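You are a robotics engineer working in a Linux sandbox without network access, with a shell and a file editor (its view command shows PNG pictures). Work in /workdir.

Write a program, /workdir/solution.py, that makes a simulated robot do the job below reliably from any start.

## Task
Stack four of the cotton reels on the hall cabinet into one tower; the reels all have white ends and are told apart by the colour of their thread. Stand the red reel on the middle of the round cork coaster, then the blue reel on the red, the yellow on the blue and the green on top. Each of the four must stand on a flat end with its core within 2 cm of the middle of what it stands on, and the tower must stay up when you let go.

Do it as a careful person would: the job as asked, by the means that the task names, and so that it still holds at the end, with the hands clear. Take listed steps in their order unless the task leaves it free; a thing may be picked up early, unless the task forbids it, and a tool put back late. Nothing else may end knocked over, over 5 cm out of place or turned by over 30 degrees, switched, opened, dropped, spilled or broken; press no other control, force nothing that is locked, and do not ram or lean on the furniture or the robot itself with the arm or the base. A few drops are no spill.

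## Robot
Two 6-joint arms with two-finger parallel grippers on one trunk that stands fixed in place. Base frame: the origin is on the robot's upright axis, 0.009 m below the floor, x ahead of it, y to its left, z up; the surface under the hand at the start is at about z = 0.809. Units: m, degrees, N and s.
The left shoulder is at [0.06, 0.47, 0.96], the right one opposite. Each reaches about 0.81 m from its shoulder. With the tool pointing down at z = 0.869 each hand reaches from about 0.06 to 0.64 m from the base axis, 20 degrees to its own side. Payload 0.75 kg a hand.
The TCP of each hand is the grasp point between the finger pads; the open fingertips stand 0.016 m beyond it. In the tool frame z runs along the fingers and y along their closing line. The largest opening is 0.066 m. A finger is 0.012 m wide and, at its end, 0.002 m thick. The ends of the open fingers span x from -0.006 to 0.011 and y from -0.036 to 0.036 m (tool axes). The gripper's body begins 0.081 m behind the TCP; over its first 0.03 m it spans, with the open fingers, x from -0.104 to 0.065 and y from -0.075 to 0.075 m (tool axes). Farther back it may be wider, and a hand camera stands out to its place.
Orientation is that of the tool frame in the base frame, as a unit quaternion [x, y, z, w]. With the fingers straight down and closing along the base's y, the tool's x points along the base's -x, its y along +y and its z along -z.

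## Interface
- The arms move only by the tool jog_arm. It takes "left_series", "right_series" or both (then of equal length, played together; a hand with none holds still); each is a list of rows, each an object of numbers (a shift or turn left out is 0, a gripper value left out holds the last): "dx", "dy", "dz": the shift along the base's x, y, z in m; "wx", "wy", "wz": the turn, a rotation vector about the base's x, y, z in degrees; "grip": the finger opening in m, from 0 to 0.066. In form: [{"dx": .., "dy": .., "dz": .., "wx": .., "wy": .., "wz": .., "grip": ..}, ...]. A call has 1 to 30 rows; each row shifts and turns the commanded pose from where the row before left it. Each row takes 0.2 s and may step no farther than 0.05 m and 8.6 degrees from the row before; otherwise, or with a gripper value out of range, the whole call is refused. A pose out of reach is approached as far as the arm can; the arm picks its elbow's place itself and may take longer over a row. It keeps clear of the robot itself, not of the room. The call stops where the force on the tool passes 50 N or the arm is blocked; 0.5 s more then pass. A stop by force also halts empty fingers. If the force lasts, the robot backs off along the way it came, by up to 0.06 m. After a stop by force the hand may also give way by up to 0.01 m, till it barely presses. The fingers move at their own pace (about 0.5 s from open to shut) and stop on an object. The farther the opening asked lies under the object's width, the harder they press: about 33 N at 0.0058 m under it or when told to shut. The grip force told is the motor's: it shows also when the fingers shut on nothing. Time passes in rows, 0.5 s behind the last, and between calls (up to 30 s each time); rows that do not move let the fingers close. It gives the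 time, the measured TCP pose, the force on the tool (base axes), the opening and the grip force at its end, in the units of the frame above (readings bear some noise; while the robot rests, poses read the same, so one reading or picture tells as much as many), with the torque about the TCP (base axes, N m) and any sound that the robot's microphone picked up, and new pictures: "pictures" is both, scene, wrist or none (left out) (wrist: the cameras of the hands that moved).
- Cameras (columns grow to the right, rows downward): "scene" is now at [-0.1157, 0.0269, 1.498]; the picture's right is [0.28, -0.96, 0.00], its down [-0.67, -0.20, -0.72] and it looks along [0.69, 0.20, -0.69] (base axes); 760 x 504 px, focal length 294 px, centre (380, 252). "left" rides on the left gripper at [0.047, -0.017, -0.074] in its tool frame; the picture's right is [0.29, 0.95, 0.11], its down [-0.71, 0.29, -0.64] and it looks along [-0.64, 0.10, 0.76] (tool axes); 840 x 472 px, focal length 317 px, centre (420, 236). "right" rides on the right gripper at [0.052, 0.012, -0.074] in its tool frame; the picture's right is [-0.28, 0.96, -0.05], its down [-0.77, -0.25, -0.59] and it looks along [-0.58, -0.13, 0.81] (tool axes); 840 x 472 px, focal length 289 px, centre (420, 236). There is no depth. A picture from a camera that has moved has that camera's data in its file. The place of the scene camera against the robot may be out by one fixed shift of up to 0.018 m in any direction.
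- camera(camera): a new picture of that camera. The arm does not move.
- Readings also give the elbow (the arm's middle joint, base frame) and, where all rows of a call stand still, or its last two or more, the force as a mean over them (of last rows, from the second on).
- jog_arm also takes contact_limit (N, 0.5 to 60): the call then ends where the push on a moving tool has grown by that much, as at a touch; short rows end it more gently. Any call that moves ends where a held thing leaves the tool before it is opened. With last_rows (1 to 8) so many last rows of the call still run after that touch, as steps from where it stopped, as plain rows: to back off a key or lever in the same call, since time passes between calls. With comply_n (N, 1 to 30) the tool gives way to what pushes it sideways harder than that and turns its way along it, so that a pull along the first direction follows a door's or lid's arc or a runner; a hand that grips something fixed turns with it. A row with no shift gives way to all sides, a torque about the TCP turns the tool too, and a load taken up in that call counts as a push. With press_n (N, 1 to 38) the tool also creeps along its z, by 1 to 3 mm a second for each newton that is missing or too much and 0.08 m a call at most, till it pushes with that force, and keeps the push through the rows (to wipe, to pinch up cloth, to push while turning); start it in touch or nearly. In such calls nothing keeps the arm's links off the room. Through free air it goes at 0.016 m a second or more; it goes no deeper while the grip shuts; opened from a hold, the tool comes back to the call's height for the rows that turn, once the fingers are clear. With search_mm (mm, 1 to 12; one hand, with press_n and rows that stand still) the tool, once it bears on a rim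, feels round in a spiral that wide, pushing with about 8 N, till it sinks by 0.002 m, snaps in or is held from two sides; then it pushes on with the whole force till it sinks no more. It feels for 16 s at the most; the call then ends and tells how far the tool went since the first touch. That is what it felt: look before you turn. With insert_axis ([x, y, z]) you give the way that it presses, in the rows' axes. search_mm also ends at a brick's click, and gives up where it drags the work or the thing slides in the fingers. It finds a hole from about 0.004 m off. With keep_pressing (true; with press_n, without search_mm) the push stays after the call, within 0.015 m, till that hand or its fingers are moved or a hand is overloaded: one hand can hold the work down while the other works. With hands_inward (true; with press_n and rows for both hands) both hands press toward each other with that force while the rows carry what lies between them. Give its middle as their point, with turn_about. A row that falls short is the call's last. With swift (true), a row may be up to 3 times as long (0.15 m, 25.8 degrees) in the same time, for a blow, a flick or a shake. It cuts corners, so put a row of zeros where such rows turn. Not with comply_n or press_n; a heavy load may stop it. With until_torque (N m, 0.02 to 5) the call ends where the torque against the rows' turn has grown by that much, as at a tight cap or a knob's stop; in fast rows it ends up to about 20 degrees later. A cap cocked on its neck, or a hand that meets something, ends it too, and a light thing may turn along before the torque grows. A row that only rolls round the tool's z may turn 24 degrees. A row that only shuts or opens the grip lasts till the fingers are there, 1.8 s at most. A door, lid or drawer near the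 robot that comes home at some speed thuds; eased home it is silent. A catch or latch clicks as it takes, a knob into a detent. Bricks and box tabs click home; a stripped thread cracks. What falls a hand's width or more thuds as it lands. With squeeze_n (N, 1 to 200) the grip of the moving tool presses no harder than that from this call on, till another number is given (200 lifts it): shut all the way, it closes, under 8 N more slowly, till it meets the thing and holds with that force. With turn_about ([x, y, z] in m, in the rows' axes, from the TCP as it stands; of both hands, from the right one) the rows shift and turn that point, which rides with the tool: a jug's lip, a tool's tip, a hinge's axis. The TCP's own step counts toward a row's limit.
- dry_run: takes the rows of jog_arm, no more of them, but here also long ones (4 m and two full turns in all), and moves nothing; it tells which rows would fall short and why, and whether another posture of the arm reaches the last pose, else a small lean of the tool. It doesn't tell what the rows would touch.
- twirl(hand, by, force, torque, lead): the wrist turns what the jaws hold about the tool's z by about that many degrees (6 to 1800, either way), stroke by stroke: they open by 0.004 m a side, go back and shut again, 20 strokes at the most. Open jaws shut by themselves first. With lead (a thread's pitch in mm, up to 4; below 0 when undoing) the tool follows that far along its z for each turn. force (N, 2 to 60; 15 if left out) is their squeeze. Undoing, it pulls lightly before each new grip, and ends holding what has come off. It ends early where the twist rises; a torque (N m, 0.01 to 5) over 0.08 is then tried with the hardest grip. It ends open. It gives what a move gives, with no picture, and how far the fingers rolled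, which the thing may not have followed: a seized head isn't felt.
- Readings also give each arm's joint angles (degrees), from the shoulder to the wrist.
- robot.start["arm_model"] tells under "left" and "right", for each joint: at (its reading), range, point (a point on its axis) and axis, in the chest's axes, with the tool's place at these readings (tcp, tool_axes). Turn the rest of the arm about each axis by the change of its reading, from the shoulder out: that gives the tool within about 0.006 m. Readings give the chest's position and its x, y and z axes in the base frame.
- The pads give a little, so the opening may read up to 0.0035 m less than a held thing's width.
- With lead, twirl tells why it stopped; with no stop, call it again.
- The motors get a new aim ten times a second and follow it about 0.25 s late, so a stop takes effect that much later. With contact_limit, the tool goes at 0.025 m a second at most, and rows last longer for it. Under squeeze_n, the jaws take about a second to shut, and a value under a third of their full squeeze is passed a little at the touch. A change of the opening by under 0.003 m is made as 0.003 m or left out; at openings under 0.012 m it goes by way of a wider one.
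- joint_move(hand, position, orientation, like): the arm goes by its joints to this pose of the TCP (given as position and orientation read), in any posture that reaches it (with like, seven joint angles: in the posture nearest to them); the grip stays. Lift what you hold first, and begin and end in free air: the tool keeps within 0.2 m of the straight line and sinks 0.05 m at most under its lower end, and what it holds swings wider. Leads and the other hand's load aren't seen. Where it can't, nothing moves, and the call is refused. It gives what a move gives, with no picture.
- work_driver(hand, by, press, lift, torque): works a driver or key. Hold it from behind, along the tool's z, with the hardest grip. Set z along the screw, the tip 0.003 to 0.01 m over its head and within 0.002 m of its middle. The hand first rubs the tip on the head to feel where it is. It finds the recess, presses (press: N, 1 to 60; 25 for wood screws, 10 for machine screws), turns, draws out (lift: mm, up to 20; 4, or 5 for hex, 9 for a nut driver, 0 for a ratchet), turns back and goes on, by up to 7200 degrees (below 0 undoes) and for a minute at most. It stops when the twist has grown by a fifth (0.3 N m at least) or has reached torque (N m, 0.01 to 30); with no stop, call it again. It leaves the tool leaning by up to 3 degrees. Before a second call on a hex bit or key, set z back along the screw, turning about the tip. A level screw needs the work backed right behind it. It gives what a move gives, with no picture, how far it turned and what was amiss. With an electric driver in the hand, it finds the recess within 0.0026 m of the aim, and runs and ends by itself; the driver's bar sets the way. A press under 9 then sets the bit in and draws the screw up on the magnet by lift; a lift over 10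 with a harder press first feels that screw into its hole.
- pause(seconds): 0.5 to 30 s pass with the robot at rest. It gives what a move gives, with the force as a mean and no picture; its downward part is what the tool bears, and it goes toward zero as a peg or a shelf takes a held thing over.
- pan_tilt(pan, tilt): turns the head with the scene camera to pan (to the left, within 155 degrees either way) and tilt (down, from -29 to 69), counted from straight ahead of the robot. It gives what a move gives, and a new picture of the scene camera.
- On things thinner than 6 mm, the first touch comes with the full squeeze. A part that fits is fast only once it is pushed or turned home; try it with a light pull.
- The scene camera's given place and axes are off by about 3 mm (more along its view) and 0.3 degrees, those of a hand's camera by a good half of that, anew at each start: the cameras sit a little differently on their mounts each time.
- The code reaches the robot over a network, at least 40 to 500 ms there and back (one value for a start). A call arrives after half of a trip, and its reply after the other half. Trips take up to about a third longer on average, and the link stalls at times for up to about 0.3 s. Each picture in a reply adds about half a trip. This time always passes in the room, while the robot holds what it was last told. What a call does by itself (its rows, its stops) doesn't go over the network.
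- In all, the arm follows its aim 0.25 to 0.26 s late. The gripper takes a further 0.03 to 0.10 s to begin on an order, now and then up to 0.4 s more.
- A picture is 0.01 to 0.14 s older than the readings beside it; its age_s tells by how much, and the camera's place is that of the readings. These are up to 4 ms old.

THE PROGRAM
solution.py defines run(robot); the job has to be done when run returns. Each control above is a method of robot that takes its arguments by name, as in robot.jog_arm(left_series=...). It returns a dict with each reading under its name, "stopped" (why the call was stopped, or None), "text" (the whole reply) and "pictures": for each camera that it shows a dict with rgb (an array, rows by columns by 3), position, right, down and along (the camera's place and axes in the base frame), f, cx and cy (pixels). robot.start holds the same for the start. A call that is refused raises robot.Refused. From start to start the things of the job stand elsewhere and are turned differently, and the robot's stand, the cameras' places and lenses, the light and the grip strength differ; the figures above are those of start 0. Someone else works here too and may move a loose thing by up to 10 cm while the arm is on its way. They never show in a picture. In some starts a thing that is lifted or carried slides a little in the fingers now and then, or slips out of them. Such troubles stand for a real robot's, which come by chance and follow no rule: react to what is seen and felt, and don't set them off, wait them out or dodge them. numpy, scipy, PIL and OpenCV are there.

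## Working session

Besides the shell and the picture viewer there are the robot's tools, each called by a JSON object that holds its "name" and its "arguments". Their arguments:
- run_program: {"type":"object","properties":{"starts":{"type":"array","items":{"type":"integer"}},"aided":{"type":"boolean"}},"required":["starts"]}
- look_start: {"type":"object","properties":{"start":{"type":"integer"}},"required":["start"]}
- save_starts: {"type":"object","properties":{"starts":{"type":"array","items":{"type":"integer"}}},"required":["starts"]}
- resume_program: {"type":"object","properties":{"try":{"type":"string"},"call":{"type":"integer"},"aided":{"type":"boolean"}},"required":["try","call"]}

Start 0 reads:
time_s: 0.0
left_position: [0.3228, 0.1467, 1.0538]
left_orientation: [0.0, 1.0, 0.005, -0.004]
left_ft_force: [-0.3, 0.0, -0.6]
left_ft_torque: [-0.01, 0.03, 0.04]
left_gripper_width: 0.066
left_grasp_force: 0.2
left_joint angles: [50.9, 11.7, 0.0, 76.0, 0.0, 93.0, 50.8]
left_elbow: [0.1348, 0.3771, 1.2422]
right_position: [0.341, -0.0943, 1.0195]
right_orientation: [-0.001, 1.0, -0.006, -0.004]
right_ft_force: [1.0, 0.4, 0.4]
right_ft_torque: [0.03, 0.02, -0.02]
right_gripper_width: 0.066
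right_grasp_force: 0.1
right_joint angles: [53.2, 23.0, 0.0, 65.7, 0.0, 92.2, 53.0]
right_elbow: [0.163, -0.3318, 1.213]
chest position: [0.0, 0.0, 0.9601]
chest axes: [[1.0, 0.0, 0.0], [0.0, 1.0, 0.0], [0.0, 0.0, 1.0]]
head pan, tilt: [16.4, 43.9]
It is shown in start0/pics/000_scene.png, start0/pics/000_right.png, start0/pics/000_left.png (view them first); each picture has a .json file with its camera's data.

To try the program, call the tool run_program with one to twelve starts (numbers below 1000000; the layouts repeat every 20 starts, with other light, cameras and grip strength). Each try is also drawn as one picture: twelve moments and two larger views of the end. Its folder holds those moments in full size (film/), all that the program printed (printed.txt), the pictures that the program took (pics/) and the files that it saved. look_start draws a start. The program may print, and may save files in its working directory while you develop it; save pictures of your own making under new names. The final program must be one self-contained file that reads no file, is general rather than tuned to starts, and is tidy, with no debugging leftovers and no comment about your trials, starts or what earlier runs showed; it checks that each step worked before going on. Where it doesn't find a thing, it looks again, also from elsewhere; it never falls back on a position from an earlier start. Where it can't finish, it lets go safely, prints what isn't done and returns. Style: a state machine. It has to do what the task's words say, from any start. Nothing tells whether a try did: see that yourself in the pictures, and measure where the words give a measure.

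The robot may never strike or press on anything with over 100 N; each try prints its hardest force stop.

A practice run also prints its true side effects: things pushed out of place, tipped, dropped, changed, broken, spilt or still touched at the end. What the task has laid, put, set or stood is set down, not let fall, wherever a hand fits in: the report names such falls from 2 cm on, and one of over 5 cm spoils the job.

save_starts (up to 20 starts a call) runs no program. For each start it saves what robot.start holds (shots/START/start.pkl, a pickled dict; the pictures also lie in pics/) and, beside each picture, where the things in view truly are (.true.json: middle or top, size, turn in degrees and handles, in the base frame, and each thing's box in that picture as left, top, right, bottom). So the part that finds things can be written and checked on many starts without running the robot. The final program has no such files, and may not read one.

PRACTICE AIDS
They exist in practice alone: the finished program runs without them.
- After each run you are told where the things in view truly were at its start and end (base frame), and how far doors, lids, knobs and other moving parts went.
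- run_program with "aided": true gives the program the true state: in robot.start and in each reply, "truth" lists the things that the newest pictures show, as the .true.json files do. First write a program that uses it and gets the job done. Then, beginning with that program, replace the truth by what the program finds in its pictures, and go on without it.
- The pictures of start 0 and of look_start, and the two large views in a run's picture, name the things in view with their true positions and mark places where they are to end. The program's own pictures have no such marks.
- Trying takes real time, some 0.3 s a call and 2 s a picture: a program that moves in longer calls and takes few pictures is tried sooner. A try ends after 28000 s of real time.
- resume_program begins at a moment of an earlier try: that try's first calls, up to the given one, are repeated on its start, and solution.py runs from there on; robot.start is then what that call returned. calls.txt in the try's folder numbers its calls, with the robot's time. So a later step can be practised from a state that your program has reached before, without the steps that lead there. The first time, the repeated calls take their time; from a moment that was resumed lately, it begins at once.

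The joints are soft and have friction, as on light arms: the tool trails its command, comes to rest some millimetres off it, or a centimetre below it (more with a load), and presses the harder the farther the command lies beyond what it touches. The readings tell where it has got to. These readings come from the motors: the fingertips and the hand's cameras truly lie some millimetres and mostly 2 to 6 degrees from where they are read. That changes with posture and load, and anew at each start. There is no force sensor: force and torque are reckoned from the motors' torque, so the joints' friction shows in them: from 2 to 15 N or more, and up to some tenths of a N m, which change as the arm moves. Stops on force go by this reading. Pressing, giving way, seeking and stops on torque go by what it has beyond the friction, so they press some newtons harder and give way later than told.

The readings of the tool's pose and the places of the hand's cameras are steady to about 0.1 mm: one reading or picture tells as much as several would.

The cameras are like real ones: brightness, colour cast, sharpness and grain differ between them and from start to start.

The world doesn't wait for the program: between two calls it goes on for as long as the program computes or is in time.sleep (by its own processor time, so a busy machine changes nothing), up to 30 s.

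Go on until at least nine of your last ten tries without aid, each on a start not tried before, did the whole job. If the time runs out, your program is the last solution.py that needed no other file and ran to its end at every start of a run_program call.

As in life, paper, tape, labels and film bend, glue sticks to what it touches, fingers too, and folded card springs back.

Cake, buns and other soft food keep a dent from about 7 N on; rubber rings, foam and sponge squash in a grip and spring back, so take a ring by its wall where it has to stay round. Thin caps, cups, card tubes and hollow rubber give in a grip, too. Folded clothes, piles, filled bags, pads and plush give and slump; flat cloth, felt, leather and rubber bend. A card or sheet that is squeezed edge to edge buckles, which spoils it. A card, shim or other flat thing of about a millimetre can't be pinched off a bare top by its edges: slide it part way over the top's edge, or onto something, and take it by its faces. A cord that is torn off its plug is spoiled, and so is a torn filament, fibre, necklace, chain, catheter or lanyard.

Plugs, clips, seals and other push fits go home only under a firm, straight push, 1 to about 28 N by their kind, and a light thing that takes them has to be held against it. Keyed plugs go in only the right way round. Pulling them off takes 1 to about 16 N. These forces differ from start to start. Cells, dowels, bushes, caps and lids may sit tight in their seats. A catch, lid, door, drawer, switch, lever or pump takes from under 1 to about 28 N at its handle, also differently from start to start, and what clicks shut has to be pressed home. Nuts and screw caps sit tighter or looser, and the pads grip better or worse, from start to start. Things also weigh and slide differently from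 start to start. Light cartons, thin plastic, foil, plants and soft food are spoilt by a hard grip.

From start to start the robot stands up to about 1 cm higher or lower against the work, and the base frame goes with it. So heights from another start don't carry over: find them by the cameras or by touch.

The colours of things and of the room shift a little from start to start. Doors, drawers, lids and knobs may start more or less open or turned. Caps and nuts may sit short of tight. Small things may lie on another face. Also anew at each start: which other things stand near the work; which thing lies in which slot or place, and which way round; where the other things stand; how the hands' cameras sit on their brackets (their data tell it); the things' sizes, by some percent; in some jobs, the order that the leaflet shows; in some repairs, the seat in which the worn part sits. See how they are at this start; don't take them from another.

```bash
cd /workdir; ls -laR . | head -50; cat start0/pics/*.json; nproc; python -V
```

```text
.:
total 16
drwxr-xr-x  4 agent agent 4096 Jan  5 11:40 .
drwxr-xr-x 22 root  root  4096 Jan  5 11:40 ..
drwxr-xr-x  2 agent agent 4096 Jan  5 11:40 pics
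drwxr-xr-x  3 agent agent 4096 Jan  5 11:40 start0

./pics:
total 8
drwxr-xr-x 2 agent agent 4096 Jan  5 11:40 .
drwxr-xr-x 4 agent agent 4096 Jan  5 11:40 ..

./start0:
total 12
drwxr-xr-x 3 agent agent 4096 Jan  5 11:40 .
drwxr-xr-x 4 agent agent 4096 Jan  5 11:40 ..
drwxr-xr-x 2 agent agent 4096 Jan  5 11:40 pics

./start0/pics:
total 1408
drwxr-xr-x 2 agent agent   4096 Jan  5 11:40 .
drwxr-xr-x 3 agent agent   4096 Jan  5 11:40 ..
-rw-r--r-- 1 agent agent    197 Jan  1  1970 000_left.json
-rw-r--r-- 1 agent agent 441979 Jan  1  1970 000_left.png
-rw-r--r-- 1 agent agent    198 Jan  1  1970 000_right.json
-rw-r--r-- 1 agent agent 489146 Jan  1  1970 000_right.png
-rw-r--r-- 1 agent agent    198 Jan  1  1970 000_scene.json
-rw-r--r-- 1 agent agent 486487 Jan  1  1970 000_scene.png
{"position": [0.2779, 0.1292, 1.128], "right": [-0.2874, 0.9524, -0.1018], "down": [0.715, 0.2841, 0.6388], "along": [0.6373, 0.1108, -0.7626], "f": 316.6, "cx": 420.0, "cy": 236.0, "age_s": 0.116}{"position": [0.2898, -0.081, 1.0942], "right": [0.2775, 0.9601, 0.0338], "down": [0.7728, -0.244, 0.5859], "along": [0.5709, -0.1365, -0.8097], "f": 289.4, "cx": 420.0, "cy": 236.0, "age_s": 0.129}{"position": [-0.1157, 0.0269, 1.498], "right": [0.2828, -0.9592, 0.0], "down": [-0.6656, -0.1962, -0.7201], "along": [0.6907, 0.2036, -0.6939], "f": 293.9, "cx": 380.0, "cy": 252.0, "age_s": 0.118}2
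Python 3.13.15
```

View /workdir/start0/pics/000_scene.png

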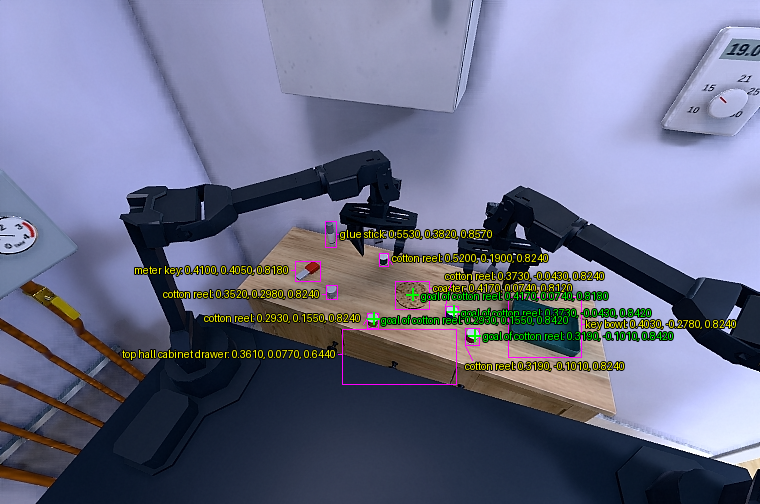

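View /workdir/start0/pics/000_left.png

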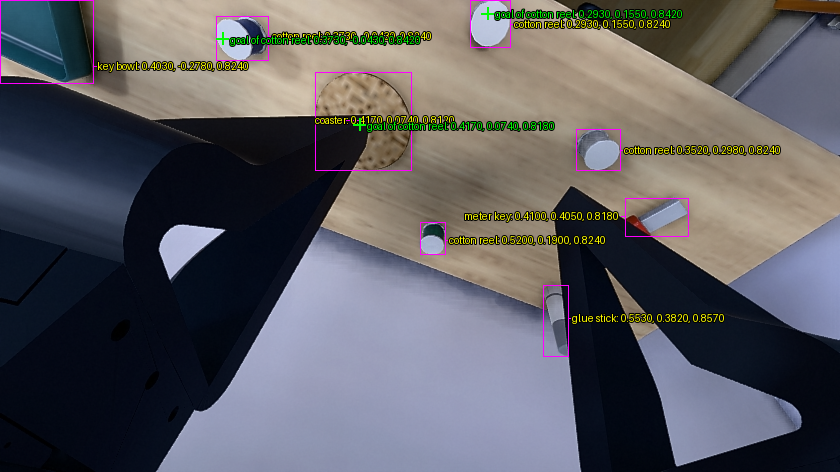

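View /workdir/start0/pics/000_right.png

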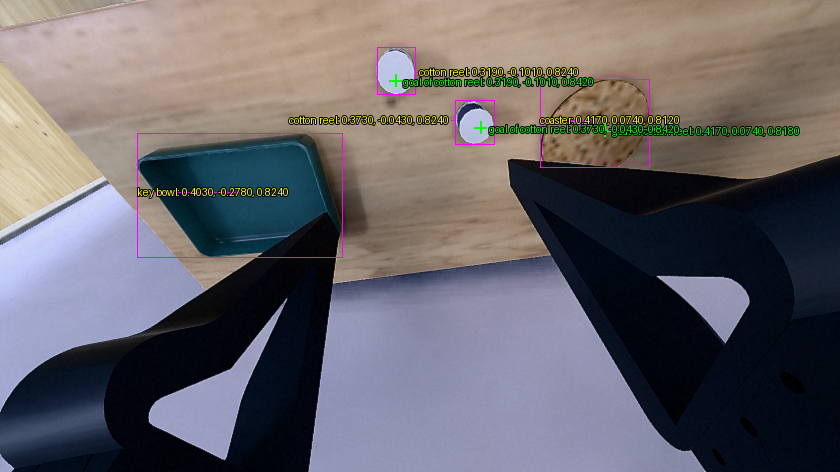

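{"name": "save_starts", "arguments": {"starts": [0,1,2,3,4,5,6,7,8,9,10,11,12,13,14,15,16,17,18,19]}}

```text
shots/0: start.pkl, pics/000_scene.true.json, pics/000_right.true.json, pics/000_left.true.json
shots/1: start.pkl, pics/000_scene.true.json, pics/000_right.true.json, pics/000_left.true.json
shots/2: start.pkl, pics/000_scene.true.json, pics/000_right.true.json, pics/000_left.true.json
shots/3: start.pkl, pics/000_scene.true.json, pics/000_right.true.json, pics/000_left.true.json
shots/4: start.pkl, pics/000_scene.true.json, pics/000_right.true.json, pics/000_left.true.json
shots/5: start.pkl, pics/000_scene.true.json, pics/000_right.true.json, pics/000_left.true.json
shots/6: start.pkl, pics/000_scene.true.json, pics/000_right.true.json, pics/000_left.true.json
shots/7: start.pkl, pics/000_scene.true.json, pics/000_right.true.json, pics/000_left.true.json
shots/8: start.pkl, pics/000_scene.true.json, pics/000_right.true.json, pics/000_left.true.json
shots/9: start.pkl, pics/000_scene.true.json, pics/000_right.true.json, pics/000_left.true.json
shots/10: start.pkl, pics/000_scene.true.json, pics/000_right.true.json, pics/000_left.true.json
shots/11: start.pkl, pics/000_scene.true.json, pics/000_right.true.json, pics/000_left.true.json
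shots/12: start.pkl, pics/000_scene.true.json, pics/000_right.true.json, pics/000_left.true.json
shots/13: start.pkl, pics/000_scene.true.json, pics/000_right.true.json, pics/000_left.true.json
shots/14: start.pkl, pics/000_scene.true.json, pics/000_right.true.json, pics/000_left.true.json
shots/15: start.pkl, pics/000_scene.true.json, pics/000_right.true.json, pics/000_left.true.json
shots/16: start.pkl, pics/000_scene.true.json, pics/000_right.true.json, pics/000_left.true.json
shots/17: start.pkl, pics/000_scene.true.json, pics/000_right.true.json, pics/000_left.true.json
shots/18: start.pkl, pics/000_scene.true.json, pics/000_right.true.json, pics/000_left.true.json
shots/19: start.pkl, pics/000_scene.true.json, pics/000_right.true.json, pics/000_left.true.json
```

```bash
cd /workdir; cat shots/0/pics/000_scene.true.json; echo; python -c "
import pickle
s=pickle.load(open('shots/0/start.pkl','rb'))
for k,v in s.items():
    if k=='pictures':
        for c,p in v.items(): print(c,{a:(b if a!='rgb' else b.shape) for a,b in p.items()})
    else: print(k,':',v)
"; ls shots/0/pics
```

```text
{"time_s": 0.0, "things": [{"name": "cotton reel", "centre": [0.319, -0.101, 0.824], "size": [0.03, 0.03, 0.03], "yaw": -82.0, "tilt": 0, "foot_top_z": [0.809, 0.839], "box": [465, 328, 479, 345]}, {"name": "coaster", "centre": [0.417, 0.074, 0.812], "size": [0.1, 0.1, 0.006], "yaw": 86.0, "tilt": 0, "foot_top_z": [0.809, 0.815], "box": [395, 281, 429, 309]}, {"name": "cotton reel", "centre": [0.373, -0.043, 0.824], "size": [0.03, 0.03, 0.03], "yaw": 151.0, "tilt": 0, "foot_top_z": [0.809, 0.839], "box": [445, 306, 458, 321]}, {"name": "cotton reel", "centre": [0.293, 0.155, 0.824], "size": [0.03, 0.03, 0.03], "yaw": -167.0, "tilt": 0, "foot_top_z": [0.809, 0.839], "box": [367, 313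, 378, 328]}, {"name": "cotton reel", "centre": [0.52, 0.19, 0.824], "size": [0.03, 0.03, 0.03], "yaw": -76.0, "tilt": 0, "foot_top_z": [0.809, 0.839], "box": [379, 253, 388, 266]}, {"name": "cotton reel", "centre": [0.352, 0.298, 0.824], "size": [0.03, 0.03, 0.03], "yaw": 86.0, "tilt": 0, "foot_top_z": [0.809, 0.839], "box": [326, 285, 337, 299]}, {"name": "key bowl", "centre": [0.403, -0.278, 0.824], "size": [0.16, 0.12, 0.03], "yaw": 83.0, "tilt": 0, "foot_top_z": [0.809, 0.839], "box": [508, 297, 581, 357]}, {"name": "meter key", "centre": [0.41, 0.405, 0.818], "size": [0.032, 0.018, 0.078], "yaw": 66.0, "tilt": 90, "foot_top_z": [0.809, 0.827], "box": [295, 261, 320, 281]}, {"name": "glue stick", "centre": [0.553, 0.382, 0.857], "size": [0.025, 0.024, 0.097], "yaw": 92.0, "tilt": 0, "foot_top_z": [0.809, 0.906], "box": [325, 221, 336, 247]}, {"name": "top hall cabinet drawer", "centre": [0.361, 0.077, 0.644], "handles": [[0.245, 0.084, 0.669]], "moves": "slides", "axis": [-1.0, 0.06, 0.0], "now": 0.0, "shut_open": [0.0, 0.208], "box": [342, 329, 456, 384]}]}
stopped : None
text : time_s: 0.0
left_position: [0.3228, 0.1467, 1.0538]
left_orientation: [0.0, 1.0, 0.005, -0.004]
left_ft_force: [-0.3, 0.0, -0.6]
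left_ft_torque: [-0.01, 0.03, 0.04]
left_gripper_width: 0.066
left_grasp_force: 0.2
left_joint angles: [50.9, 11.7, 0.0, 76.0, 0.0, 93.0, 50.8]
left_elbow: [0.1348, 0.3771, 1.2422]
right_position: [0.341, -0.0943, 1.0195]
right_orientation: [-0.001, 1.0, -0.006, -0.004]
right_ft_force: [1.0, 0.4, 0.4]
right_ft_torque: [0.03, 0.02, -0.02]
right_gripper_width: 0.066
right_grasp_force: 0.1
right_joint angles: [53.2, 23.0, 0.0, 65.7, 0.0, 92.2, 53.0]
right_elbow: [0.163, -0.3318, 1.213]
chest position: [0.0, 0.0, 0.9601]
chest axes: [[1.0, 0.0, 0.0], [0.0, 1.0, 0.0], [0.0, 0.0, 1.0]]
head pan, tilt: [16.4, 43.9]
time_s : 0.0
left_position : [0.3228, 0.1467, 1.0538]
left_orientation : [0.0, 1.0, 0.005, -0.004]
left_ft_force : [-0.3, 0.0, -0.6]
left_ft_torque : [-0.01, 0.03, 0.04]
left_gripper_width : 0.066
left_grasp_force : 0.2
left_joint angles : [50.9, 11.7, 0.0, 76.0, 0.0, 93.0, 50.8]
left_elbow : [0.1348, 0.3771, 1.2422]
right_position : [0.341, -0.0943, 1.0195]
right_orientation : [-0.001, 1.0, -0.006, -0.004]
right_ft_force : [1.0, 0.4, 0.4]
right_ft_torque : [0.03, 0.02, -0.02]
right_gripper_width : 0.066
right_grasp_force : 0.1
right_joint angles : [53.2, 23.0, 0.0, 65.7, 0.0, 92.2, 53.0]
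right_elbow : [0.163, -0.3318, 1.213]
chest position : [0.0, 0.0, 0.9601]
chest axes : [[1.0, 0.0, 0.0], [0.0, 1.0, 0.0], [0.0, 0.0, 1.0]]
head pan, tilt : [16.4, 43.9]
scene {'position': array([-0.1157,  0.0269,  1.498 ]), 'right': array([ 0.2828, -0.9592,  0.    ]), 'down': array([-0.6656, -0.1962, -0.7201]), 'along': array([ 0.6907,  0.2036, -0.6939]), 'f': 293.9, 'cx': 380.0, 'cy': 252.0, 'age_s': 0.118, 'rgb': (504, 760, 3)}
right {'position': array([ 0.2898, -0.081 ,  1.0942]), 'right': array([0.2775, 0.9601, 0.0338]), 'down': array([ 0.7728, -0.244 ,  0.5859]), 'along': array([ 0.5709, -0.1365, -0.8097]), 'f': 289.4, 'cx': 420.0, 'cy': 236.0, 'age_s': 0.129, 'rgb': (472, 840, 3)}
left {'position': array([0.2779, 0.1292, 1.128 ]), 'right': array([-0.2874,  0.9524, -0.1018]), 'down': array([0.715 , 0.2841, 0.6388]), 'along': array([ 0.6373,  0.1108, -0.7626]), 'f': 316.6, 'cx': 420.0, 'cy': 236.0, 'age_s': 0.116, 'rgb': (472, 840, 3)}
arm_model : {'left': {'at': [50.9, 11.74, 0.0, 76.0, -0.03, 93.0, 50.81], 'range': [[-175.0, 175.0], [-104.0, 70.0], [0.0, 0.0], [2.0, 178.0], [-175.0, 175.0], [-105.0, 126.0], [-175.0, 175.0]], 'point': [[0.06, 0.47, -0.048], [0.06, 0.47, 0.0], [0.06, 0.47, 0.0], [0.1353, 0.3774, 0.2816], [0.2613, 0.2223, 0.2895], [0.3244, 0.1448, 0.2934], [0.3235, 0.1459, 0.1887]], 'axis': [[0.0, 0.0, -1.0], [0.776, 0.6307, 0.0], [0.0, 0.0, 0.0], [0.776, 0.6307, 0.0], [-0.6302, 0.7754, -0.0394], [0.776, 0.6308, 0.0006], [0.0078, -0.0104, 0.9999]], 'slides': [False, False, False, False, False, False, False], 'tcp': [0.3229, 0.1468, 0.0937], 'tool_axes': [[-1.0, 0.0006, 0.007], [0.0007, 0.9999, 0.0104], [-0.007, 0.0104, -0.9999]]}, 'right': {'at': [53.21, 23.05, 0.0, 65.7, -0.01, 92.15, 53.05], 'range': [[-175.0, 175.0], [-104.0, 70.0], [0.0, 0.0], [2.0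, 178.0], [-175.0, 175.0], [-105.0, 126.0], [-175.0, 175.0]], 'point': [[0.06, -0.47, -0.0481], [0.06, -0.47, 0.0], [0.06, -0.47, 0.0], [0.1632, -0.3321, 0.2527], [0.2829, -0.1719, 0.2571], [0.3428, -0.0919, 0.2593], [0.3418, -0.0932, 0.1545]], 'axis': [[0.0, 0.0, 1.0], [-0.8008, 0.5989, 0.0], [0.0, 0.0, 0.0], [-0.8008, 0.5989, 0.0], [0.5987, 0.8007, 0.0218], [-0.8008, 0.5989, -0.0002], [-0.0093, -0.0127, -0.9999]], 'slides': [False, False, False, False, False, False, False], 'tcp': [0.341, -0.0944, 0.0595], 'tool_axes': [[-1.0, -0.002, 0.0086], [-0.0021, 0.9999, -0.0127], [-0.0085, -0.0127, -0.9999]]}}
000_left.json
000_left.png
000_left.true.json
000_right.json
000_right.png
000_right.true.json
000_scene.json
000_scene.png
000_scene.true.json
```

```bash
cd /workdir; python -c "
import pickle,json
for i in range(20):
    s=pickle.load(open(f'shots/{i}/start.pkl','rb'))
    print(i,s['left_position'],s['right_position'],s.get('head pan, tilt'),[ (c,p['f'],p['rgb'].shape) for c,p in s['pictures'].items()])
    t=json.load(open(f'shots/{i}/pics/000_scene.true.json'))
    for o in (t if isinstance(t,list) else t['things']): print('   ',o)
" | cut -c1-220 | head -120; pip list 2>/dev/null
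```

```text
0 [0.3228, 0.1467, 1.0538] [0.341, -0.0943, 1.0195] [16.4, 43.9] [('scene', 293.9, (504, 760, 3)), ('right', 289.4, (472, 840, 3)), ('left', 316.6, (472, 840, 3))]
    {'name': 'cotton reel', 'centre': [0.319, -0.101, 0.824], 'size': [0.03, 0.03, 0.03], 'yaw': -82.0, 'tilt': 0, 'foot_top_z': [0.809, 0.839], 'box': [465, 328, 479, 345]}
    {'name': 'coaster', 'centre': [0.417, 0.074, 0.812], 'size': [0.1, 0.1, 0.006], 'yaw': 86.0, 'tilt': 0, 'foot_top_z': [0.809, 0.815], 'box': [395, 281, 429, 309]}
    {'name': 'cotton reel', 'centre': [0.373, -0.043, 0.824], 'size': [0.03, 0.03, 0.03], 'yaw': 151.0, 'tilt': 0, 'foot_top_z': [0.809, 0.839], 'box': [445, 306, 458, 321]}
    {'name': 'cotton reel', 'centre': [0.293, 0.155, 0.824], 'size': [0.03, 0.03, 0.03], 'yaw': -167.0, 'tilt': 0, 'foot_top_z': [0.809, 0.839], 'box': [367, 313, 378, 328]}
    {'name': 'cotton reel', 'centre': [0.52, 0.19, 0.824], 'size': [0.03, 0.03, 0.03], 'yaw': -76.0, 'tilt': 0, 'foot_top_z': [0.809, 0.839], 'box': [379, 253, 388, 266]}
    {'name': 'cotton reel', 'centre': [0.352, 0.298, 0.824], 'size': [0.03, 0.03, 0.03], 'yaw': 86.0, 'tilt': 0, 'foot_top_z': [0.809, 0.839], 'box': [326, 285, 337, 299]}
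    {'name': 'key bowl', 'centre': [0.403, -0.278, 0.824], 'size': [0.16, 0.12, 0.03], 'yaw': 83.0, 'tilt': 0, 'foot_top_z': [0.809, 0.839], 'box': [508, 297, 581, 357]}
    {'name': 'meter key', 'centre': [0.41, 0.405, 0.818], 'size': [0.032, 0.018, 0.078], 'yaw': 66.0, 'tilt': 90, 'foot_top_z': [0.809, 0.827], 'box': [295, 261, 320, 281]}
    {'name': 'glue stick', 'centre': [0.553, 0.382, 0.857], 'size': [0.025, 0.024, 0.097], 'yaw': 92.0, 'tilt': 0, 'foot_top_z': [0.809, 0.906], 'box': [325, 221, 336, 247]}
    {'name': 'top hall cabinet drawer', 'centre': [0.361, 0.077, 0.644], 'handles': [[0.245, 0.084, 0.669]], 'moves': 'slides', 'axis': [-1.0, 0.06, 0.0], 'now': 0.0, 'shut_open': [0.0, 0.208], 'box': [342, 329, 456, 384
1 [0.3582, 0.2155, 1.0208] [0.3456, -0.0751, 0.9768] [14.2, 44.5] [('scene', 325.4, (504, 760, 3)), ('right', 263.3, (472, 840, 3)), ('left', 296.2, (472, 840, 3))]
    {'name': 'cotton reel', 'centre': [0.272, -0.057, 0.812], 'size': [0.03, 0.03, 0.03], 'yaw': -106.0, 'tilt': 0, 'foot_top_z': [0.797, 0.827], 'box': [444, 350, 460, 368]}
    {'name': 'coaster', 'centre': [0.395, 0.087, 0.8], 'size': [0.1, 0.1, 0.006], 'yaw': 93.0, 'tilt': 0, 'foot_top_z': [0.797, 0.803], 'box': [381, 290, 419, 323]}
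    {'name': 'cotton reel', 'centre': [0.466, 0.005, 0.812], 'size': [0.03, 0.03, 0.03], 'yaw': -106.0, 'tilt': 0, 'foot_top_z': [0.797, 0.827], 'box': [429, 281, 442, 296]}
    {'name': 'cotton reel', 'centre': [0.279, 0.213, 0.812], 'size': [0.03, 0.03, 0.03], 'yaw': 137.0, 'tilt': 0, 'foot_top_z': [0.797, 0.827], 'box': [332, 322, 346, 339]}
    {'name': 'cotton reel', 'centre': [0.423, 0.259, 0.812], 'size': [0.03, 0.03, 0.03], 'yaw': 139.0, 'tilt': 0, 'foot_top_z': [0.797, 0.827], 'box': [335, 275, 346, 290]}
    {'name': 'cotton reel', 'centre': [0.307, 0.303, 0.812], 'size': [0.03, 0.03, 0.03], 'yaw': 93.0, 'tilt': 0, 'foot_top_z': [0.797, 0.827], 'box': [302, 305, 315, 322]}
    {'name': 'key bowl', 'centre': [0.431, -0.223, 0.812], 'size': [0.16, 0.12, 0.03], 'yaw': 76.0, 'tilt': 0, 'foot_top_z': [0.797, 0.827], 'box': [487, 290, 564, 350]}
    {'name': 'meter key', 'centre': [0.352, 0.439, 0.806], 'size': [0.032, 0.018, 0.078], 'yaw': 71.0, 'tilt': 90, 'foot_top_z': [0.797, 0.815], 'box': [254, 278, 283, 303]}
    {'name': 'top hall cabinet drawer', 'centre': [0.34, 0.085, 0.633], 'handles': [[0.224, 0.079, 0.657]], 'moves': 'slides', 'axis': [-1.0, -0.05, 0.0], 'now': 0.0, 'shut_open': [0.0, 0.208], 'box': [325, 355, 458, 397
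2 [0.313, 0.1672, 1.0806] [0.328, -0.1325, 0.9864] [7.4, 48.5] [('scene', 371.4, (504, 760, 3)), ('right', 258.2, (472, 840, 3)), ('left', 303.8, (472, 840, 3))]
    {'name': 'cotton reel', 'centre': [0.394, -0.134, 0.821], 'size': [0.03, 0.03, 0.03], 'yaw': -154.0, 'tilt': 0, 'foot_top_z': [0.806, 0.836], 'box': [471, 278, 488, 296]}
    {'name': 'coaster', 'centre': [0.423, 0.05, 0.809], 'size': [0.1, 0.1, 0.006], 'yaw': -87.0, 'tilt': 0, 'foot_top_z': [0.806, 0.812], 'box': [376, 255, 419, 290]}
    {'name': 'cotton reel', 'centre': [0.537, -0.015, 0.821], 'size': [0.03, 0.03, 0.03], 'yaw': -119.0, 'tilt': 0, 'foot_top_z': [0.806, 0.836], 'box': [422, 228, 435, 244]}
    {'name': 'cotton reel', 'centre': [0.304, 0.139, 0.821], 'size': [0.03, 0.03, 0.03], 'yaw': -111.0, 'tilt': 0, 'foot_top_z': [0.806, 0.836], 'box': [343, 299, 358, 318]}
    {'name': 'cotton reel', 'centre': [0.462, 0.205, 0.821], 'size': [0.03, 0.03, 0.03], 'yaw': -126.0, 'tilt': 0, 'foot_top_z': [0.806, 0.836], 'box': [329, 242, 342, 259]}
    {'name': 'key bowl', 'centre': [0.455, -0.307, 0.821], 'size': [0.16, 0.12, 0.03], 'yaw': 131.0, 'tilt': 0, 'foot_top_z': [0.806, 0.836], 'box': [512, 240, 601, 308]}
    {'name': 'cotton reel', 'centre': [0.365, 0.272, 0.821], 'size': [0.03, 0.03, 0.03], 'yaw': 88.0, 'tilt': 0, 'foot_top_z': [0.806, 0.836], 'box': [290, 270, 305, 288]}
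    {'name': 'meter key', 'centre': [0.4, 0.376, 0.815], 'size': [0.032, 0.018, 0.078], 'yaw': 96.0, 'tilt': 90, 'foot_top_z': [0.806, 0.824], 'box': [250, 251, 269, 279]}
    {'name': 'ball sleeve', 'centre': [0.552, 0.388, 0.874], 'size': [0.046, 0.046, 0.135], 'yaw': 23.0, 'tilt': 0, 'foot_top_z': [0.806, 0.941], 'box': [252, 175, 284, 229]}
    {'name': 'top hall cabinet drawer', 'centre': [0.379, 0.051, 0.642], 'handles': [[0.263, 0.056, 0.666]], 'moves': 'slides', 'axis': [-1.0, 0.04, 0.0], 'now': 0.0, 'shut_open': [0.0, 0.208], 'box': [318, 323, 464, 375
3 [0.3047, 0.1818, 1.0743] [0.3466, -0.0713, 0.997] [25.0, 57.3] [('scene', 369.4, (504, 760, 3)), ('right', 310.4, (472, 840, 3)), ('left', 298.5, (472, 840, 3))]
    {'name': 'cotton reel', 'centre': [0.366, -0.099, 0.806], 'size': [0.03, 0.03, 0.03], 'yaw': -74.0, 'tilt': 0, 'foot_top_z': [0.791, 0.821], 'box': [534, 259, 554, 278]}
    {'name': 'coaster', 'centre': [0.48, 0.088, 0.794], 'size': [0.1, 0.1, 0.006], 'yaw': 121.0, 'tilt': 0, 'foot_top_z': [0.791, 0.797], 'box': [452, 189, 494, 222]}
    {'name': 'cotton reel', 'centre': [0.37, 0.042, 0.806], 'size': [0.03, 0.03, 0.03], 'yaw': 63.0, 'tilt': 0, 'foot_top_z': [0.791, 0.821], 'box': [471, 234, 488, 253]}
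    {'name': 'cotton reel', 'centre': [0.327, 0.209, 0.806], 'size': [0.03, 0.03, 0.03], 'yaw': -85.0, 'tilt': 0, 'foot_top_z': [0.791, 0.821], 'box': [395, 223, 409, 241]}
    {'name': 'cotton reel', 'centre': [0.456, 0.229, 0.806], 'size': [0.03, 0.03, 0.03], 'yaw': -1.0, 'tilt': 0, 'foot_top_z': [0.791, 0.821], 'box': [409, 181, 422, 198]}
    {'name': 'cotton reel', 'centre': [0.318, 0.297, 0.806], 'size': [0.03, 0.03, 0.03], 'yaw': 93.0, 'tilt': 0, 'foot_top_z': [0.791, 0.821], 'box': [358, 213, 371, 231]}
    {'name': 'key bowl', 'centre': [0.433, -0.272, 0.806], 'size': [0.16, 0.12, 0.03], 'yaw': 104.0, 'tilt': 0, 'foot_top_z': [0.791, 0.821], 'box': [590, 240, 686, 306]}
    {'name': 'meter key', 'centre': [0.27, 0.443, 0.8], 'size': [0.032, 0.018, 0.078], 'yaw': 73.0, 'tilt': 90, 'foot_top_z': [0.791, 0.809], 'box': [284, 203, 316, 231]}
    {'name': 'top hall cabinet drawer', 'centre': [0.351, 0.078, 0.627], 'handles': [[0.234, 0.073, 0.651]], 'moves': 'slides', 'axis': [-1.0, -0.04, 0.0], 'now': 0.0, 'shut_open': [0.0, 0.208], 'box': [377, 267, 518, 33
    {'name': 'jar lid', 'centre': [0.461, 0.531, 0.882], 'size': [0.064, 0.064, 0.014], 'yaw': 53.0, 'tilt': 0, 'foot_top_z': [0.875, 0.889], 'box': [290, 118, 317, 140]}
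    {'name': 'preserve jar', 'centre': [0.461, 0.531, 0.833], 'size': [0.068, 0.065, 0.084], 'yaw': 53.0, 'tilt': 0, 'foot_top_z': [0.791, 0.875], 'box': [291, 131, 322, 165]}
4 [0.3137, 0.166, 1.1095] [0.3396, -0.0992, 0.9878] [2.9, 51.9] [('scene', 288.7, (504, 760, 3)), ('right', 286.3, (472, 840, 3)), ('left', 272.3, (472, 840, 3))]
    {'name': 'cotton reel', 'centre': [0.328, -0.138, 0.823], 'size': [0.03, 0.03, 0.03], 'yaw': 12.0, 'tilt': 0, 'foot_top_z': [0.808, 0.838], 'box': [438, 268, 450, 283]}
    {'name': 'coaster', 'centre': [0.447, 0.031, 0.811], 'size': [0.1, 0.1, 0.006], 'yaw': -38.0, 'tilt': 0, 'foot_top_z': [0.808, 0.814], 'box': [368, 230, 400, 256]}
    {'name': 'cotton reel', 'centre': [0.46, -0.084, 0.823], 'size': [0.03, 0.03, 0.03], 'yaw': 87.0, 'tilt': 0, 'foot_top_z': [0.808, 0.838], 'box': [417, 231, 428, 245]}
    {'name': 'cotton reel', 'centre': [0.338, 0.148, 0.823], 'size': [0.03, 0.03, 0.03], 'yaw': 42.0, 'tilt': 0, 'foot_top_z': [0.808, 0.838], 'box': [335, 261, 347, 276]}
    {'name': 'cotton reel', 'centre': [0.418, 0.191, 0.823], 'size': [0.03, 0.03, 0.03], 'yaw': -9.0, 'tilt': 0, 'foot_top_z': [0.808, 0.838], 'box': [324, 239, 335, 253]}
    {'name': 'key bowl', 'centre': [0.382, -0.307, 0.823], 'size': [0.16, 0.12, 0.03], 'yaw': 63.0, 'tilt': 0, 'foot_top_z': [0.808, 0.838], 'box': [468, 235, 537, 290]}
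    {'name': 'cotton reel', 'centre': [0.327, 0.254, 0.823], 'size': [0.03, 0.03, 0.03], 'yaw': 87.0, 'tilt': 0, 'foot_top_z': [0.808, 0.838], 'box': [296, 263, 309, 278]}
    {'name': 'meter key', 'centre': [0.295, 0.337, 0.817], 'size': [0.032, 0.018, 0.078], 'yaw': 106.0, 'tilt': 90, 'foot_top_z': [0.808, 0.826], 'box': [264, 267, 277, 294]}
    {'name': 'top hall cabinet drawer', 'centre': [0.338, 0.033, 0.643], 'handles': [[0.222, 0.039, 0.668]], 'moves': 'slides', 'axis': [-1.0, 0.05, 0.0], 'now': 0.0, 'shut_open': [0.0, 0.208], 'box': [321, 305, 437, 325
    {'name': 'jar lid', 'centre': [0.512, 0.467, 0.899], 'size': [0.064, 0.064, 0.014], 'yaw': 11.0, 'tilt': 0, 'foot_top_z': [0.892, 0.906], 'box': [227, 194, 251, 211]}
    {'name': 'preserve jar', 'centre': [0.512, 0.467, 0.85], 'size': [0.068, 0.065, 0.084], 'yaw': 11.0, 'tilt': 0, 'foot_top_z': [0.808, 0.892], 'box': [230, 201, 260, 231]}
    {'name': 'first aid cabinet door', 'centre': [0.441, 0.178, 1.538], 'handles': [[0.402, 0.046, 1.492]], 'moves': 'turns', 'axis': [0.0, 0.0, -1.0], 'pivot': [0.442, 0.358, 1.538], 'now': 0.0, 'shut_open': [0.0, 105.0
5 [0.3265, 0.1383, 0.989] [0.3042, -0.1825, 1.1146] [-16.1, 61.6] [('scene', 340.8, (504, 760, 3)), ('right', 276.1, (472, 840, 3)), ('left', 283.8, (472, 840, 3))]
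    {'name': 'cotton reel', 'centre': [0.314, -0.131, 0.823], 'size': [0.03, 0.03, 0.03], 'yaw': -166.0, 'tilt': 0, 'foot_top_z': [0.808, 0.838], 'box': [368, 197, 381, 215]}
    {'name': 'coaster', 'centre': [0.488, 0.017, 0.811], 'size': [0.1, 0.1, 0.006], 'yaw': -143.0, 'tilt': 0, 'foot_top_z': [0.808, 0.814], 'box': [280, 154, 320, 185]}
    {'name': 'cotton reel', 'centre': [0.4, -0.102, 0.823], 'size': [0.03, 0.03, 0.03], 'yaw': 142.0, 'tilt': 0, 'foot_top_z': [0.808, 0.838], 'box': [347, 173, 360, 190]}
    {'name': 'cotton reel', 'centre': [0.352, 0.147, 0.823], 'size': [0.03, 0.03, 0.03], 'yaw': -6.0, 'tilt': 0, 'foot_top_z': [0.808, 0.838], 'box': [244, 212, 261, 230]}
    {'name': 'cotton reel', 'centre': [0.412, 0.174, 0.823], 'size': [0.03, 0.03, 0.03], 'yaw': 44.0, 'tilt': 0, 'foot_top_z': [0.808, 0.838], 'box': [229, 194, 247, 212]}
    {'name': 'cotton reel', 'centre': [0.358, 0.239, 0.823], 'size': [0.03, 0.03, 0.03], 'yaw': 89.0, 'tilt': 0, 'foot_top_z': [0.808, 0.838], 'box': [201, 219, 220, 237]}
    {'name': 'meter key', 'centre': [0.427, 0.35, 0.817], 'size': [0.032, 0.018, 0.078], 'yaw': 123.0, 'tilt': 90, 'foot_top_z': [0.808, 0.826], 'box': [145, 202, 176, 230]}
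    {'name': 'key bowl', 'centre': [0.406, -0.255, 0.823], 'size': [0.16, 0.12, 0.03], 'yaw': 122.0, 'tilt': 0, 'foot_top_z': [0.808, 0.838], 'box': [375, 135, 450, 199]}
    {'name': 'top hall cabinet drawer', 'centre': [0.376, 0.019, 0.643], 'handles': [[0.259, 0.021, 0.668]], 'moves': 'slides', 'axis': [-1.0, 0.02, 0.0], 'now': 0.0, 'shut_open': [0.0, 0.208], 'box': [249, 230, 383, 286
    {'name': 'glue stick', 'centre': [0.5, 0.442, 0.856], 'size': [0.025, 0.024, 0.097], 'yaw': -124.0, 'tilt': 0, 'foot_top_z': [0.808, 0.905], 'box': [89, 173, 129, 208]}
6 [0.3331, 0.119, 0.9831] [0.3675, -0.1997, 1.0086] [-18.0, 64.4] [('scene', 376.6, (504, 760, 3)), ('right', 296.9, (472, 840, 3)), ('left', 287.7, (472, 840, 3))]
    {'name': 'cotton reel', 'centre': [0.368, -0.173, 0.818], 'size': [0.03, 0.03, 0.03], 'yaw': -137.0, 'tilt': 0, 'foot_top_z': [0.803, 0.833], 'box': [362, 150, 376, 170]}
    {'name': 'coaster', 'centre': [0.411, 0.0, 0.806], 'size': [0.1, 0.1, 0.006], 'yaw': -88.0, 'tilt': 0, 'foot_top_z': [0.803, 0.809], 'box': [265, 150, 311, 188]}
    {'name': 'cotton reel', 'centre': [0.433, -0.12, 0.818], 'size': [0.03, 0.03, 0.03], 'yaw': -135.0, 'tilt': 0, 'foot_top_z': [0.803, 0.833], 'box': [330, 134, 345, 154]}
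    {'name': 'cotton reel', 'centre': [0.252, 0.059, 0.818], 'size': [0.03, 0.03, 0.03], 'yaw': 129.0, 'tilt': 0, 'foot_top_z': [0.803, 0.833], 'box': [265, 224, 283, 244]}
    {'name': 'cotton reel', 'centre': [0.447, 0.164, 0.818], 'size': [0.03, 0.03, 0.03], 'yaw': -153.0, 'tilt': 0, 'foot_top_z': [0.803, 0.833], 'box': [198, 161, 217, 181]}
    {'name': 'cotton reel', 'centre': [0.307, 0.225, 0.818], 'size': [0.03, 0.03, 0.03], 'yaw': 89.0, 'tilt': 0, 'foot_top_z': [0.803, 0.833], 'box': [174, 224, 196, 244]}
    {'name': 'key bowl', 'centre': [0.363, -0.295, 0.818], 'size': [0.16, 0.12, 0.03], 'yaw': 86.0, 'tilt': 0, 'foot_top_z': [0.803, 0.833], 'box': [382, 118, 466, 179]}
    {'name': 'meter key', 'centre': [0.329, 0.373, 0.812], 'size': [0.032, 0.018, 0.078], 'yaw': 142.0, 'tilt': 90, 'foot_top_z': [0.803, 0.821], 'box': [85, 233, 129, 259]}
    {'name': 'top hall cabinet drawer', 'centre': [0.327, 0.005, 0.638], 'handles': [[0.21, 0.006, 0.663]], 'moves': 'slides', 'axis': [-1.0, 0.01, 0.0], 'now': 0.0, 'shut_open': [0.0, 0.208], 'box': [230, 227, 381, 276]
7 [0.4005, 0.1903, 0.9835] [0.3351, -0.1141, 1.0472] [-10.1, 55.0] [('scene', 361.7, (504, 760, 3)), ('right', 261.3, (472, 840, 3)), ('left', 315.8, (472, 840, 3))]
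    {'name': 'cotton reel', 'centre': [0.384, -0.11, 0.817], 'size': [0.03, 0.03, 0.03], 'yaw': -85.0, 'tilt': 0, 'foot_top_z': [0.802, 0.832], 'box': [379, 224, 392, 242]}
    {'name': 'coaster', 'centre': [0.476, 0.043, 0.805], 'size': [0.1, 0.1, 0.006], 'yaw': -39.0, 'tilt': 0, 'foot_top_z': [0.802, 0.808], 'box': [298, 200, 339, 231]}
    {'name': 'cotton reel', 'centre': [0.514, -0.062, 0.817], 'size': [0.03, 0.03, 0.03], 'yaw': 87.0, 'tilt': 0, 'foot_top_z': [0.802, 0.832], 'box': [352, 187, 364, 204]}
    {'name': 'cotton reel', 'centre': [0.353, 0.095, 0.817], 'size': [0.03, 0.03, 0.03], 'yaw': 96.0, 'tilt': 0, 'foot_top_z': [0.802, 0.832], 'box': [290, 247, 306, 265]}
    {'name': 'cotton reel', 'centre': [0.533, 0.172, 0.817], 'size': [0.03, 0.03, 0.03], 'yaw': 36.0, 'tilt': 0, 'foot_top_z': [0.802, 0.832], 'box': [257, 193, 272, 210]}
    {'name': 'cotton reel', 'centre': [0.37, 0.263, 0.817], 'size': [0.03, 0.03, 0.03], 'yaw': 90.0, 'tilt': 0, 'foot_top_z': [0.802, 0.832], 'box': [212, 251, 230, 269]}
    {'name': 'meter key', 'centre': [0.333, 0.408, 0.811], 'size': [0.032, 0.018, 0.078], 'yaw': 110.0, 'tilt': 90, 'foot_top_z': [0.802, 0.82], 'box': [139, 268, 161, 302]}
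    {'name': 'key bowl', 'centre': [0.412, -0.262, 0.817], 'size': [0.16, 0.12, 0.03], 'yaw': 76.0, 'tilt': 0, 'foot_top_z': [0.802, 0.832], 'box': [412, 192, 482, 240]}
    {'name': 'paperback', 'centre': [0.534, 0.445, 0.882], 'size': [0.021, 0.101, 0.16], 'yaw': 55.0, 'tilt': 0, 'foot_top_z': [0.802, 0.963], 'box': [90, 154, 170, 235]}
    {'name': 'top hall cabinet drawer', 'centre': [0.392, 0.043, 0.638], 'handles': [[0.275, 0.043, 0.662]], 'moves': 'slides', 'axis': [-1.0, 0.0, 0.0], 'now': 0.0, 'shut_open': [0.0, 0.208], 'box': [255, 275, 395, 329]
8 [0.3457, 0.236, 1.0725] [0.3345, -0.1153, 1.0514] [19.9, 49.2] [('scene', 336.6, (504, 760, 3)), ('right', 307.8, (472, 840, 3)), ('left', 294.5, (472, 840, 3))]
    {'name': 'cotton reel', 'centre': [0.262, -0.085, 0.824], 'size': [0.03, 0.03, 0.03], 'yaw': -177.0, 'tilt': 0, 'foot_top_z': [0.809, 0.839], 'box': [485, 328, 503, 347]}
    {'name': 'coaster', 'centre': [0.471, 0.039, 0.811], 'size': [0.1, 0.1, 0.006], 'yaw': -37.0, 'tilt': 0, 'foot_top_z': [0.808, 0.814], 'box': [436, 241, 475, 271]}
    {'name': 'cotton reel', 'centre': [0.369, -0.08, 0.824], 'size': [0.03, 0.03, 0.03], 'yaw': 128.0, 'tilt': 0, 'foot_top_z': [0.809, 0.839], 'box': [490, 289, 506, 306]}
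    {'name': 'cotton reel', 'centre': [0.366, 0.192, 0.824], 'size': [0.03, 0.03, 0.03], 'yaw': 80.0, 'tilt': 0, 'foot_top_z': [0.809, 0.839], 'box': [381, 259, 393, 275]}
    {'name': 'cotton reel', 'centre': [0.468, 0.215, 0.824], 'size': [0.03, 0.03, 0.03], 'yaw': -124.0, 'tilt': 0, 'foot_top_z': [0.809, 0.839], 'box': [386, 229, 397, 245]}
    {'name': 'cotton reel', 'centre': [0.35, 0.283, 0.824], 'size': [0.03, 0.03, 0.03], 'yaw': 84.0, 'tilt': 0, 'foot_top_z': [0.809, 0.839], 'box': [345, 254, 358, 270]}
    {'name': 'meter key', 'centre': [0.307, 0.357, 0.817], 'size': [0.032, 0.018, 0.078], 'yaw': 81.0, 'tilt': 90, 'foot_top_z': [0.808, 0.826], 'box': [305, 255, 331, 282]}
    {'name': 'key bowl', 'centre': [0.399, -0.287, 0.823], 'size': [0.16, 0.12, 0.03], 'yaw': 68.0, 'tilt': 0, 'foot_top_z': [0.808, 0.838], 'box': [548, 276, 641, 354]}
    {'name': 'top hall cabinet drawer', 'centre': [0.351, 0.062, 0.644], 'handles': [[0.235, 0.073, 0.668]], 'moves': 'slides', 'axis': [-1.0, 0.1, 0.0], 'now': 0.0, 'shut_open': [0.0, 0.208], 'box': [360, 304, 488, 370]
9 [0.4107, 0.2871, 1.0273] [0.2747, -0.0925, 1.0559] [26.2, 51.4] [('scene', 344.6, (504, 760, 3)), ('right', 292.9, (472, 840, 3)), ('left', 295.4, (472, 840, 3))]
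    {'name': 'cotton reel', 'centre': [0.342, -0.1, 0.811], 'size': [0.03, 0.03, 0.03], 'yaw': 114.0, 'tilt': 0, 'foot_top_z': [0.796, 0.826], 'box': [527, 309, 546, 328]}
    {'name': 'coaster', 'centre': [0.452, 0.074, 0.799], 'size': [0.1, 0.1, 0.006], 'yaw': 98.0, 'tilt': 0, 'foot_top_z': [0.796, 0.802], 'box': [451, 242, 492, 275]}
    {'name': 'cotton reel', 'centre': [0.486, -0.066, 0.811], 'size': [0.03, 0.03, 0.03], 'yaw': 179.0, 'tilt': 0, 'foot_top_z': [0.796, 0.826], 'box': [525, 257, 541, 274]}
    {'name': 'cotton reel', 'centre': [0.322, 0.205, 0.811], 'size': [0.03, 0.03, 0.03], 'yaw': 58.0, 'tilt': 0, 'foot_top_z': [0.796, 0.826], 'box': [397, 266, 410, 283]}
    {'name': 'cotton reel', 'centre': [0.508, 0.228, 0.811], 'size': [0.03, 0.03, 0.03], 'yaw': -125.0, 'tilt': 0, 'foot_top_z': [0.796, 0.826], 'box': [418, 213, 430, 228]}
    {'name': 'cotton reel', 'centre': [0.305, 0.295, 0.811], 'size': [0.03, 0.03, 0.03], 'yaw': 91.0, 'tilt': 0, 'foot_top_z': [0.796, 0.826], 'box': [360, 258, 373, 275]}
    {'name': 'meter key', 'centre': [0.297, 0.361, 0.805], 'size': [0.032, 0.018, 0.078], 'yaw': 85.0, 'tilt': 90, 'foot_top_z': [0.796, 0.814], 'box': [328, 246, 355, 274]}
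    {'name': 'jar lid', 'centre': [0.455, 0.512, 0.887], 'size': [0.064, 0.064, 0.014], 'yaw': 177.0, 'tilt': 0, 'foot_top_z': [0.88, 0.894], 'box': [307, 170, 332, 189]}
    {'name': 'preserve jar', 'centre': [0.455, 0.512, 0.838], 'size': [0.068, 0.065, 0.084], 'yaw': 177.0, 'tilt': 0, 'foot_top_z': [0.796, 0.88], 'box': [308, 181, 336, 212]}
    {'name': 'key bowl', 'centre': [0.403, -0.275, 0.811], 'size': [0.16, 0.12, 0.03], 'yaw': 85.0, 'tilt': 0, 'foot_top_z': [0.796, 0.826], 'box': [580, 290, 673, 371]}
10 [0.4389, 0.35, 1.0338] [0.3502, -0.0536, 1.0068] [-15.4, 45.5] [('scene', 308.1, (504, 760, 3)), ('right', 274.7, (472, 840, 3)), ('left', 289.4, (472, 840, 3))]
    {'name': 'cotton reel', 'centre': [0.337, -0.052, 0.809], 'size': [0.03, 0.03, 0.03], 'yaw': -118.0, 'tilt': 0, 'foot_top_z': [0.794, 0.824], 'box': [342, 305, 355, 321]}
    {'name': 'coaster', 'centre': [0.418, 0.1, 0.797], 'size': [0.1, 0.1, 0.006], 'yaw': 90.0, 'tilt': 0, 'foot_top_z': [0.794, 0.8], 'box': [269, 288, 307, 319]}
    {'name': 'cotton reel', 'centre': [0.512, 0.064, 0.809], 'size': [0.03, 0.03, 0.03], 'yaw': 146.0, 'tilt': 0, 'foot_top_z': [0.794, 0.824], 'box': [291, 265, 304, 279]}
    {'name': 'cotton reel', 'centre': [0.278, 0.124, 0.809], 'size': [0.03, 0.03, 0.03], 'yaw': -175.0, 'tilt': 0, 'foot_top_z': [0.794, 0.824], 'box': [272, 341, 288, 359]}
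    {'name': 'cotton reel', 'centre': [0.467, 0.23, 0.809], 'size': [0.03, 0.03, 0.03], 'yaw': 2.0, 'tilt': 0, 'foot_top_z': [0.794, 0.824], 'box': [229, 289, 244, 304]}
    {'name': 'cotton reel', 'centre': [0.316, 0.317, 0.809], 'size': [0.03, 0.03, 0.03], 'yaw': 94.0, 'tilt': 0, 'foot_top_z': [0.794, 0.824], 'box': [185, 347, 204, 365]}
    {'name': 'meter key', 'centre': [0.269, 0.423, 0.803], 'size': [0.032, 0.018, 0.078], 'yaw': 163.0, 'tilt': 90, 'foot_top_z': [0.794, 0.812], 'box': [117, 380, 161, 398]}
    {'name': 'key bowl', 'centre': [0.456, -0.245, 0.809], 'size': [0.16, 0.12, 0.03], 'yaw': 107.0, 'tilt': 0, 'foot_top_z': [0.794, 0.824], 'box': [373, 241, 437, 291]}
    {'name': 'top hall cabinet drawer', 'centre': [0.352, 0.099, 0.629], 'handles': [[0.236, 0.091, 0.654]], 'moves': 'slides', 'axis': [-1.0, -0.06, 0.0], 'now': 0.0, 'shut_open': [0.0, 0.208], 'box': [230, 345, 363, 39Exception ignored on flushing sys.stdout:
BrokenPipeError: [Errno 32] Broken pipe
```

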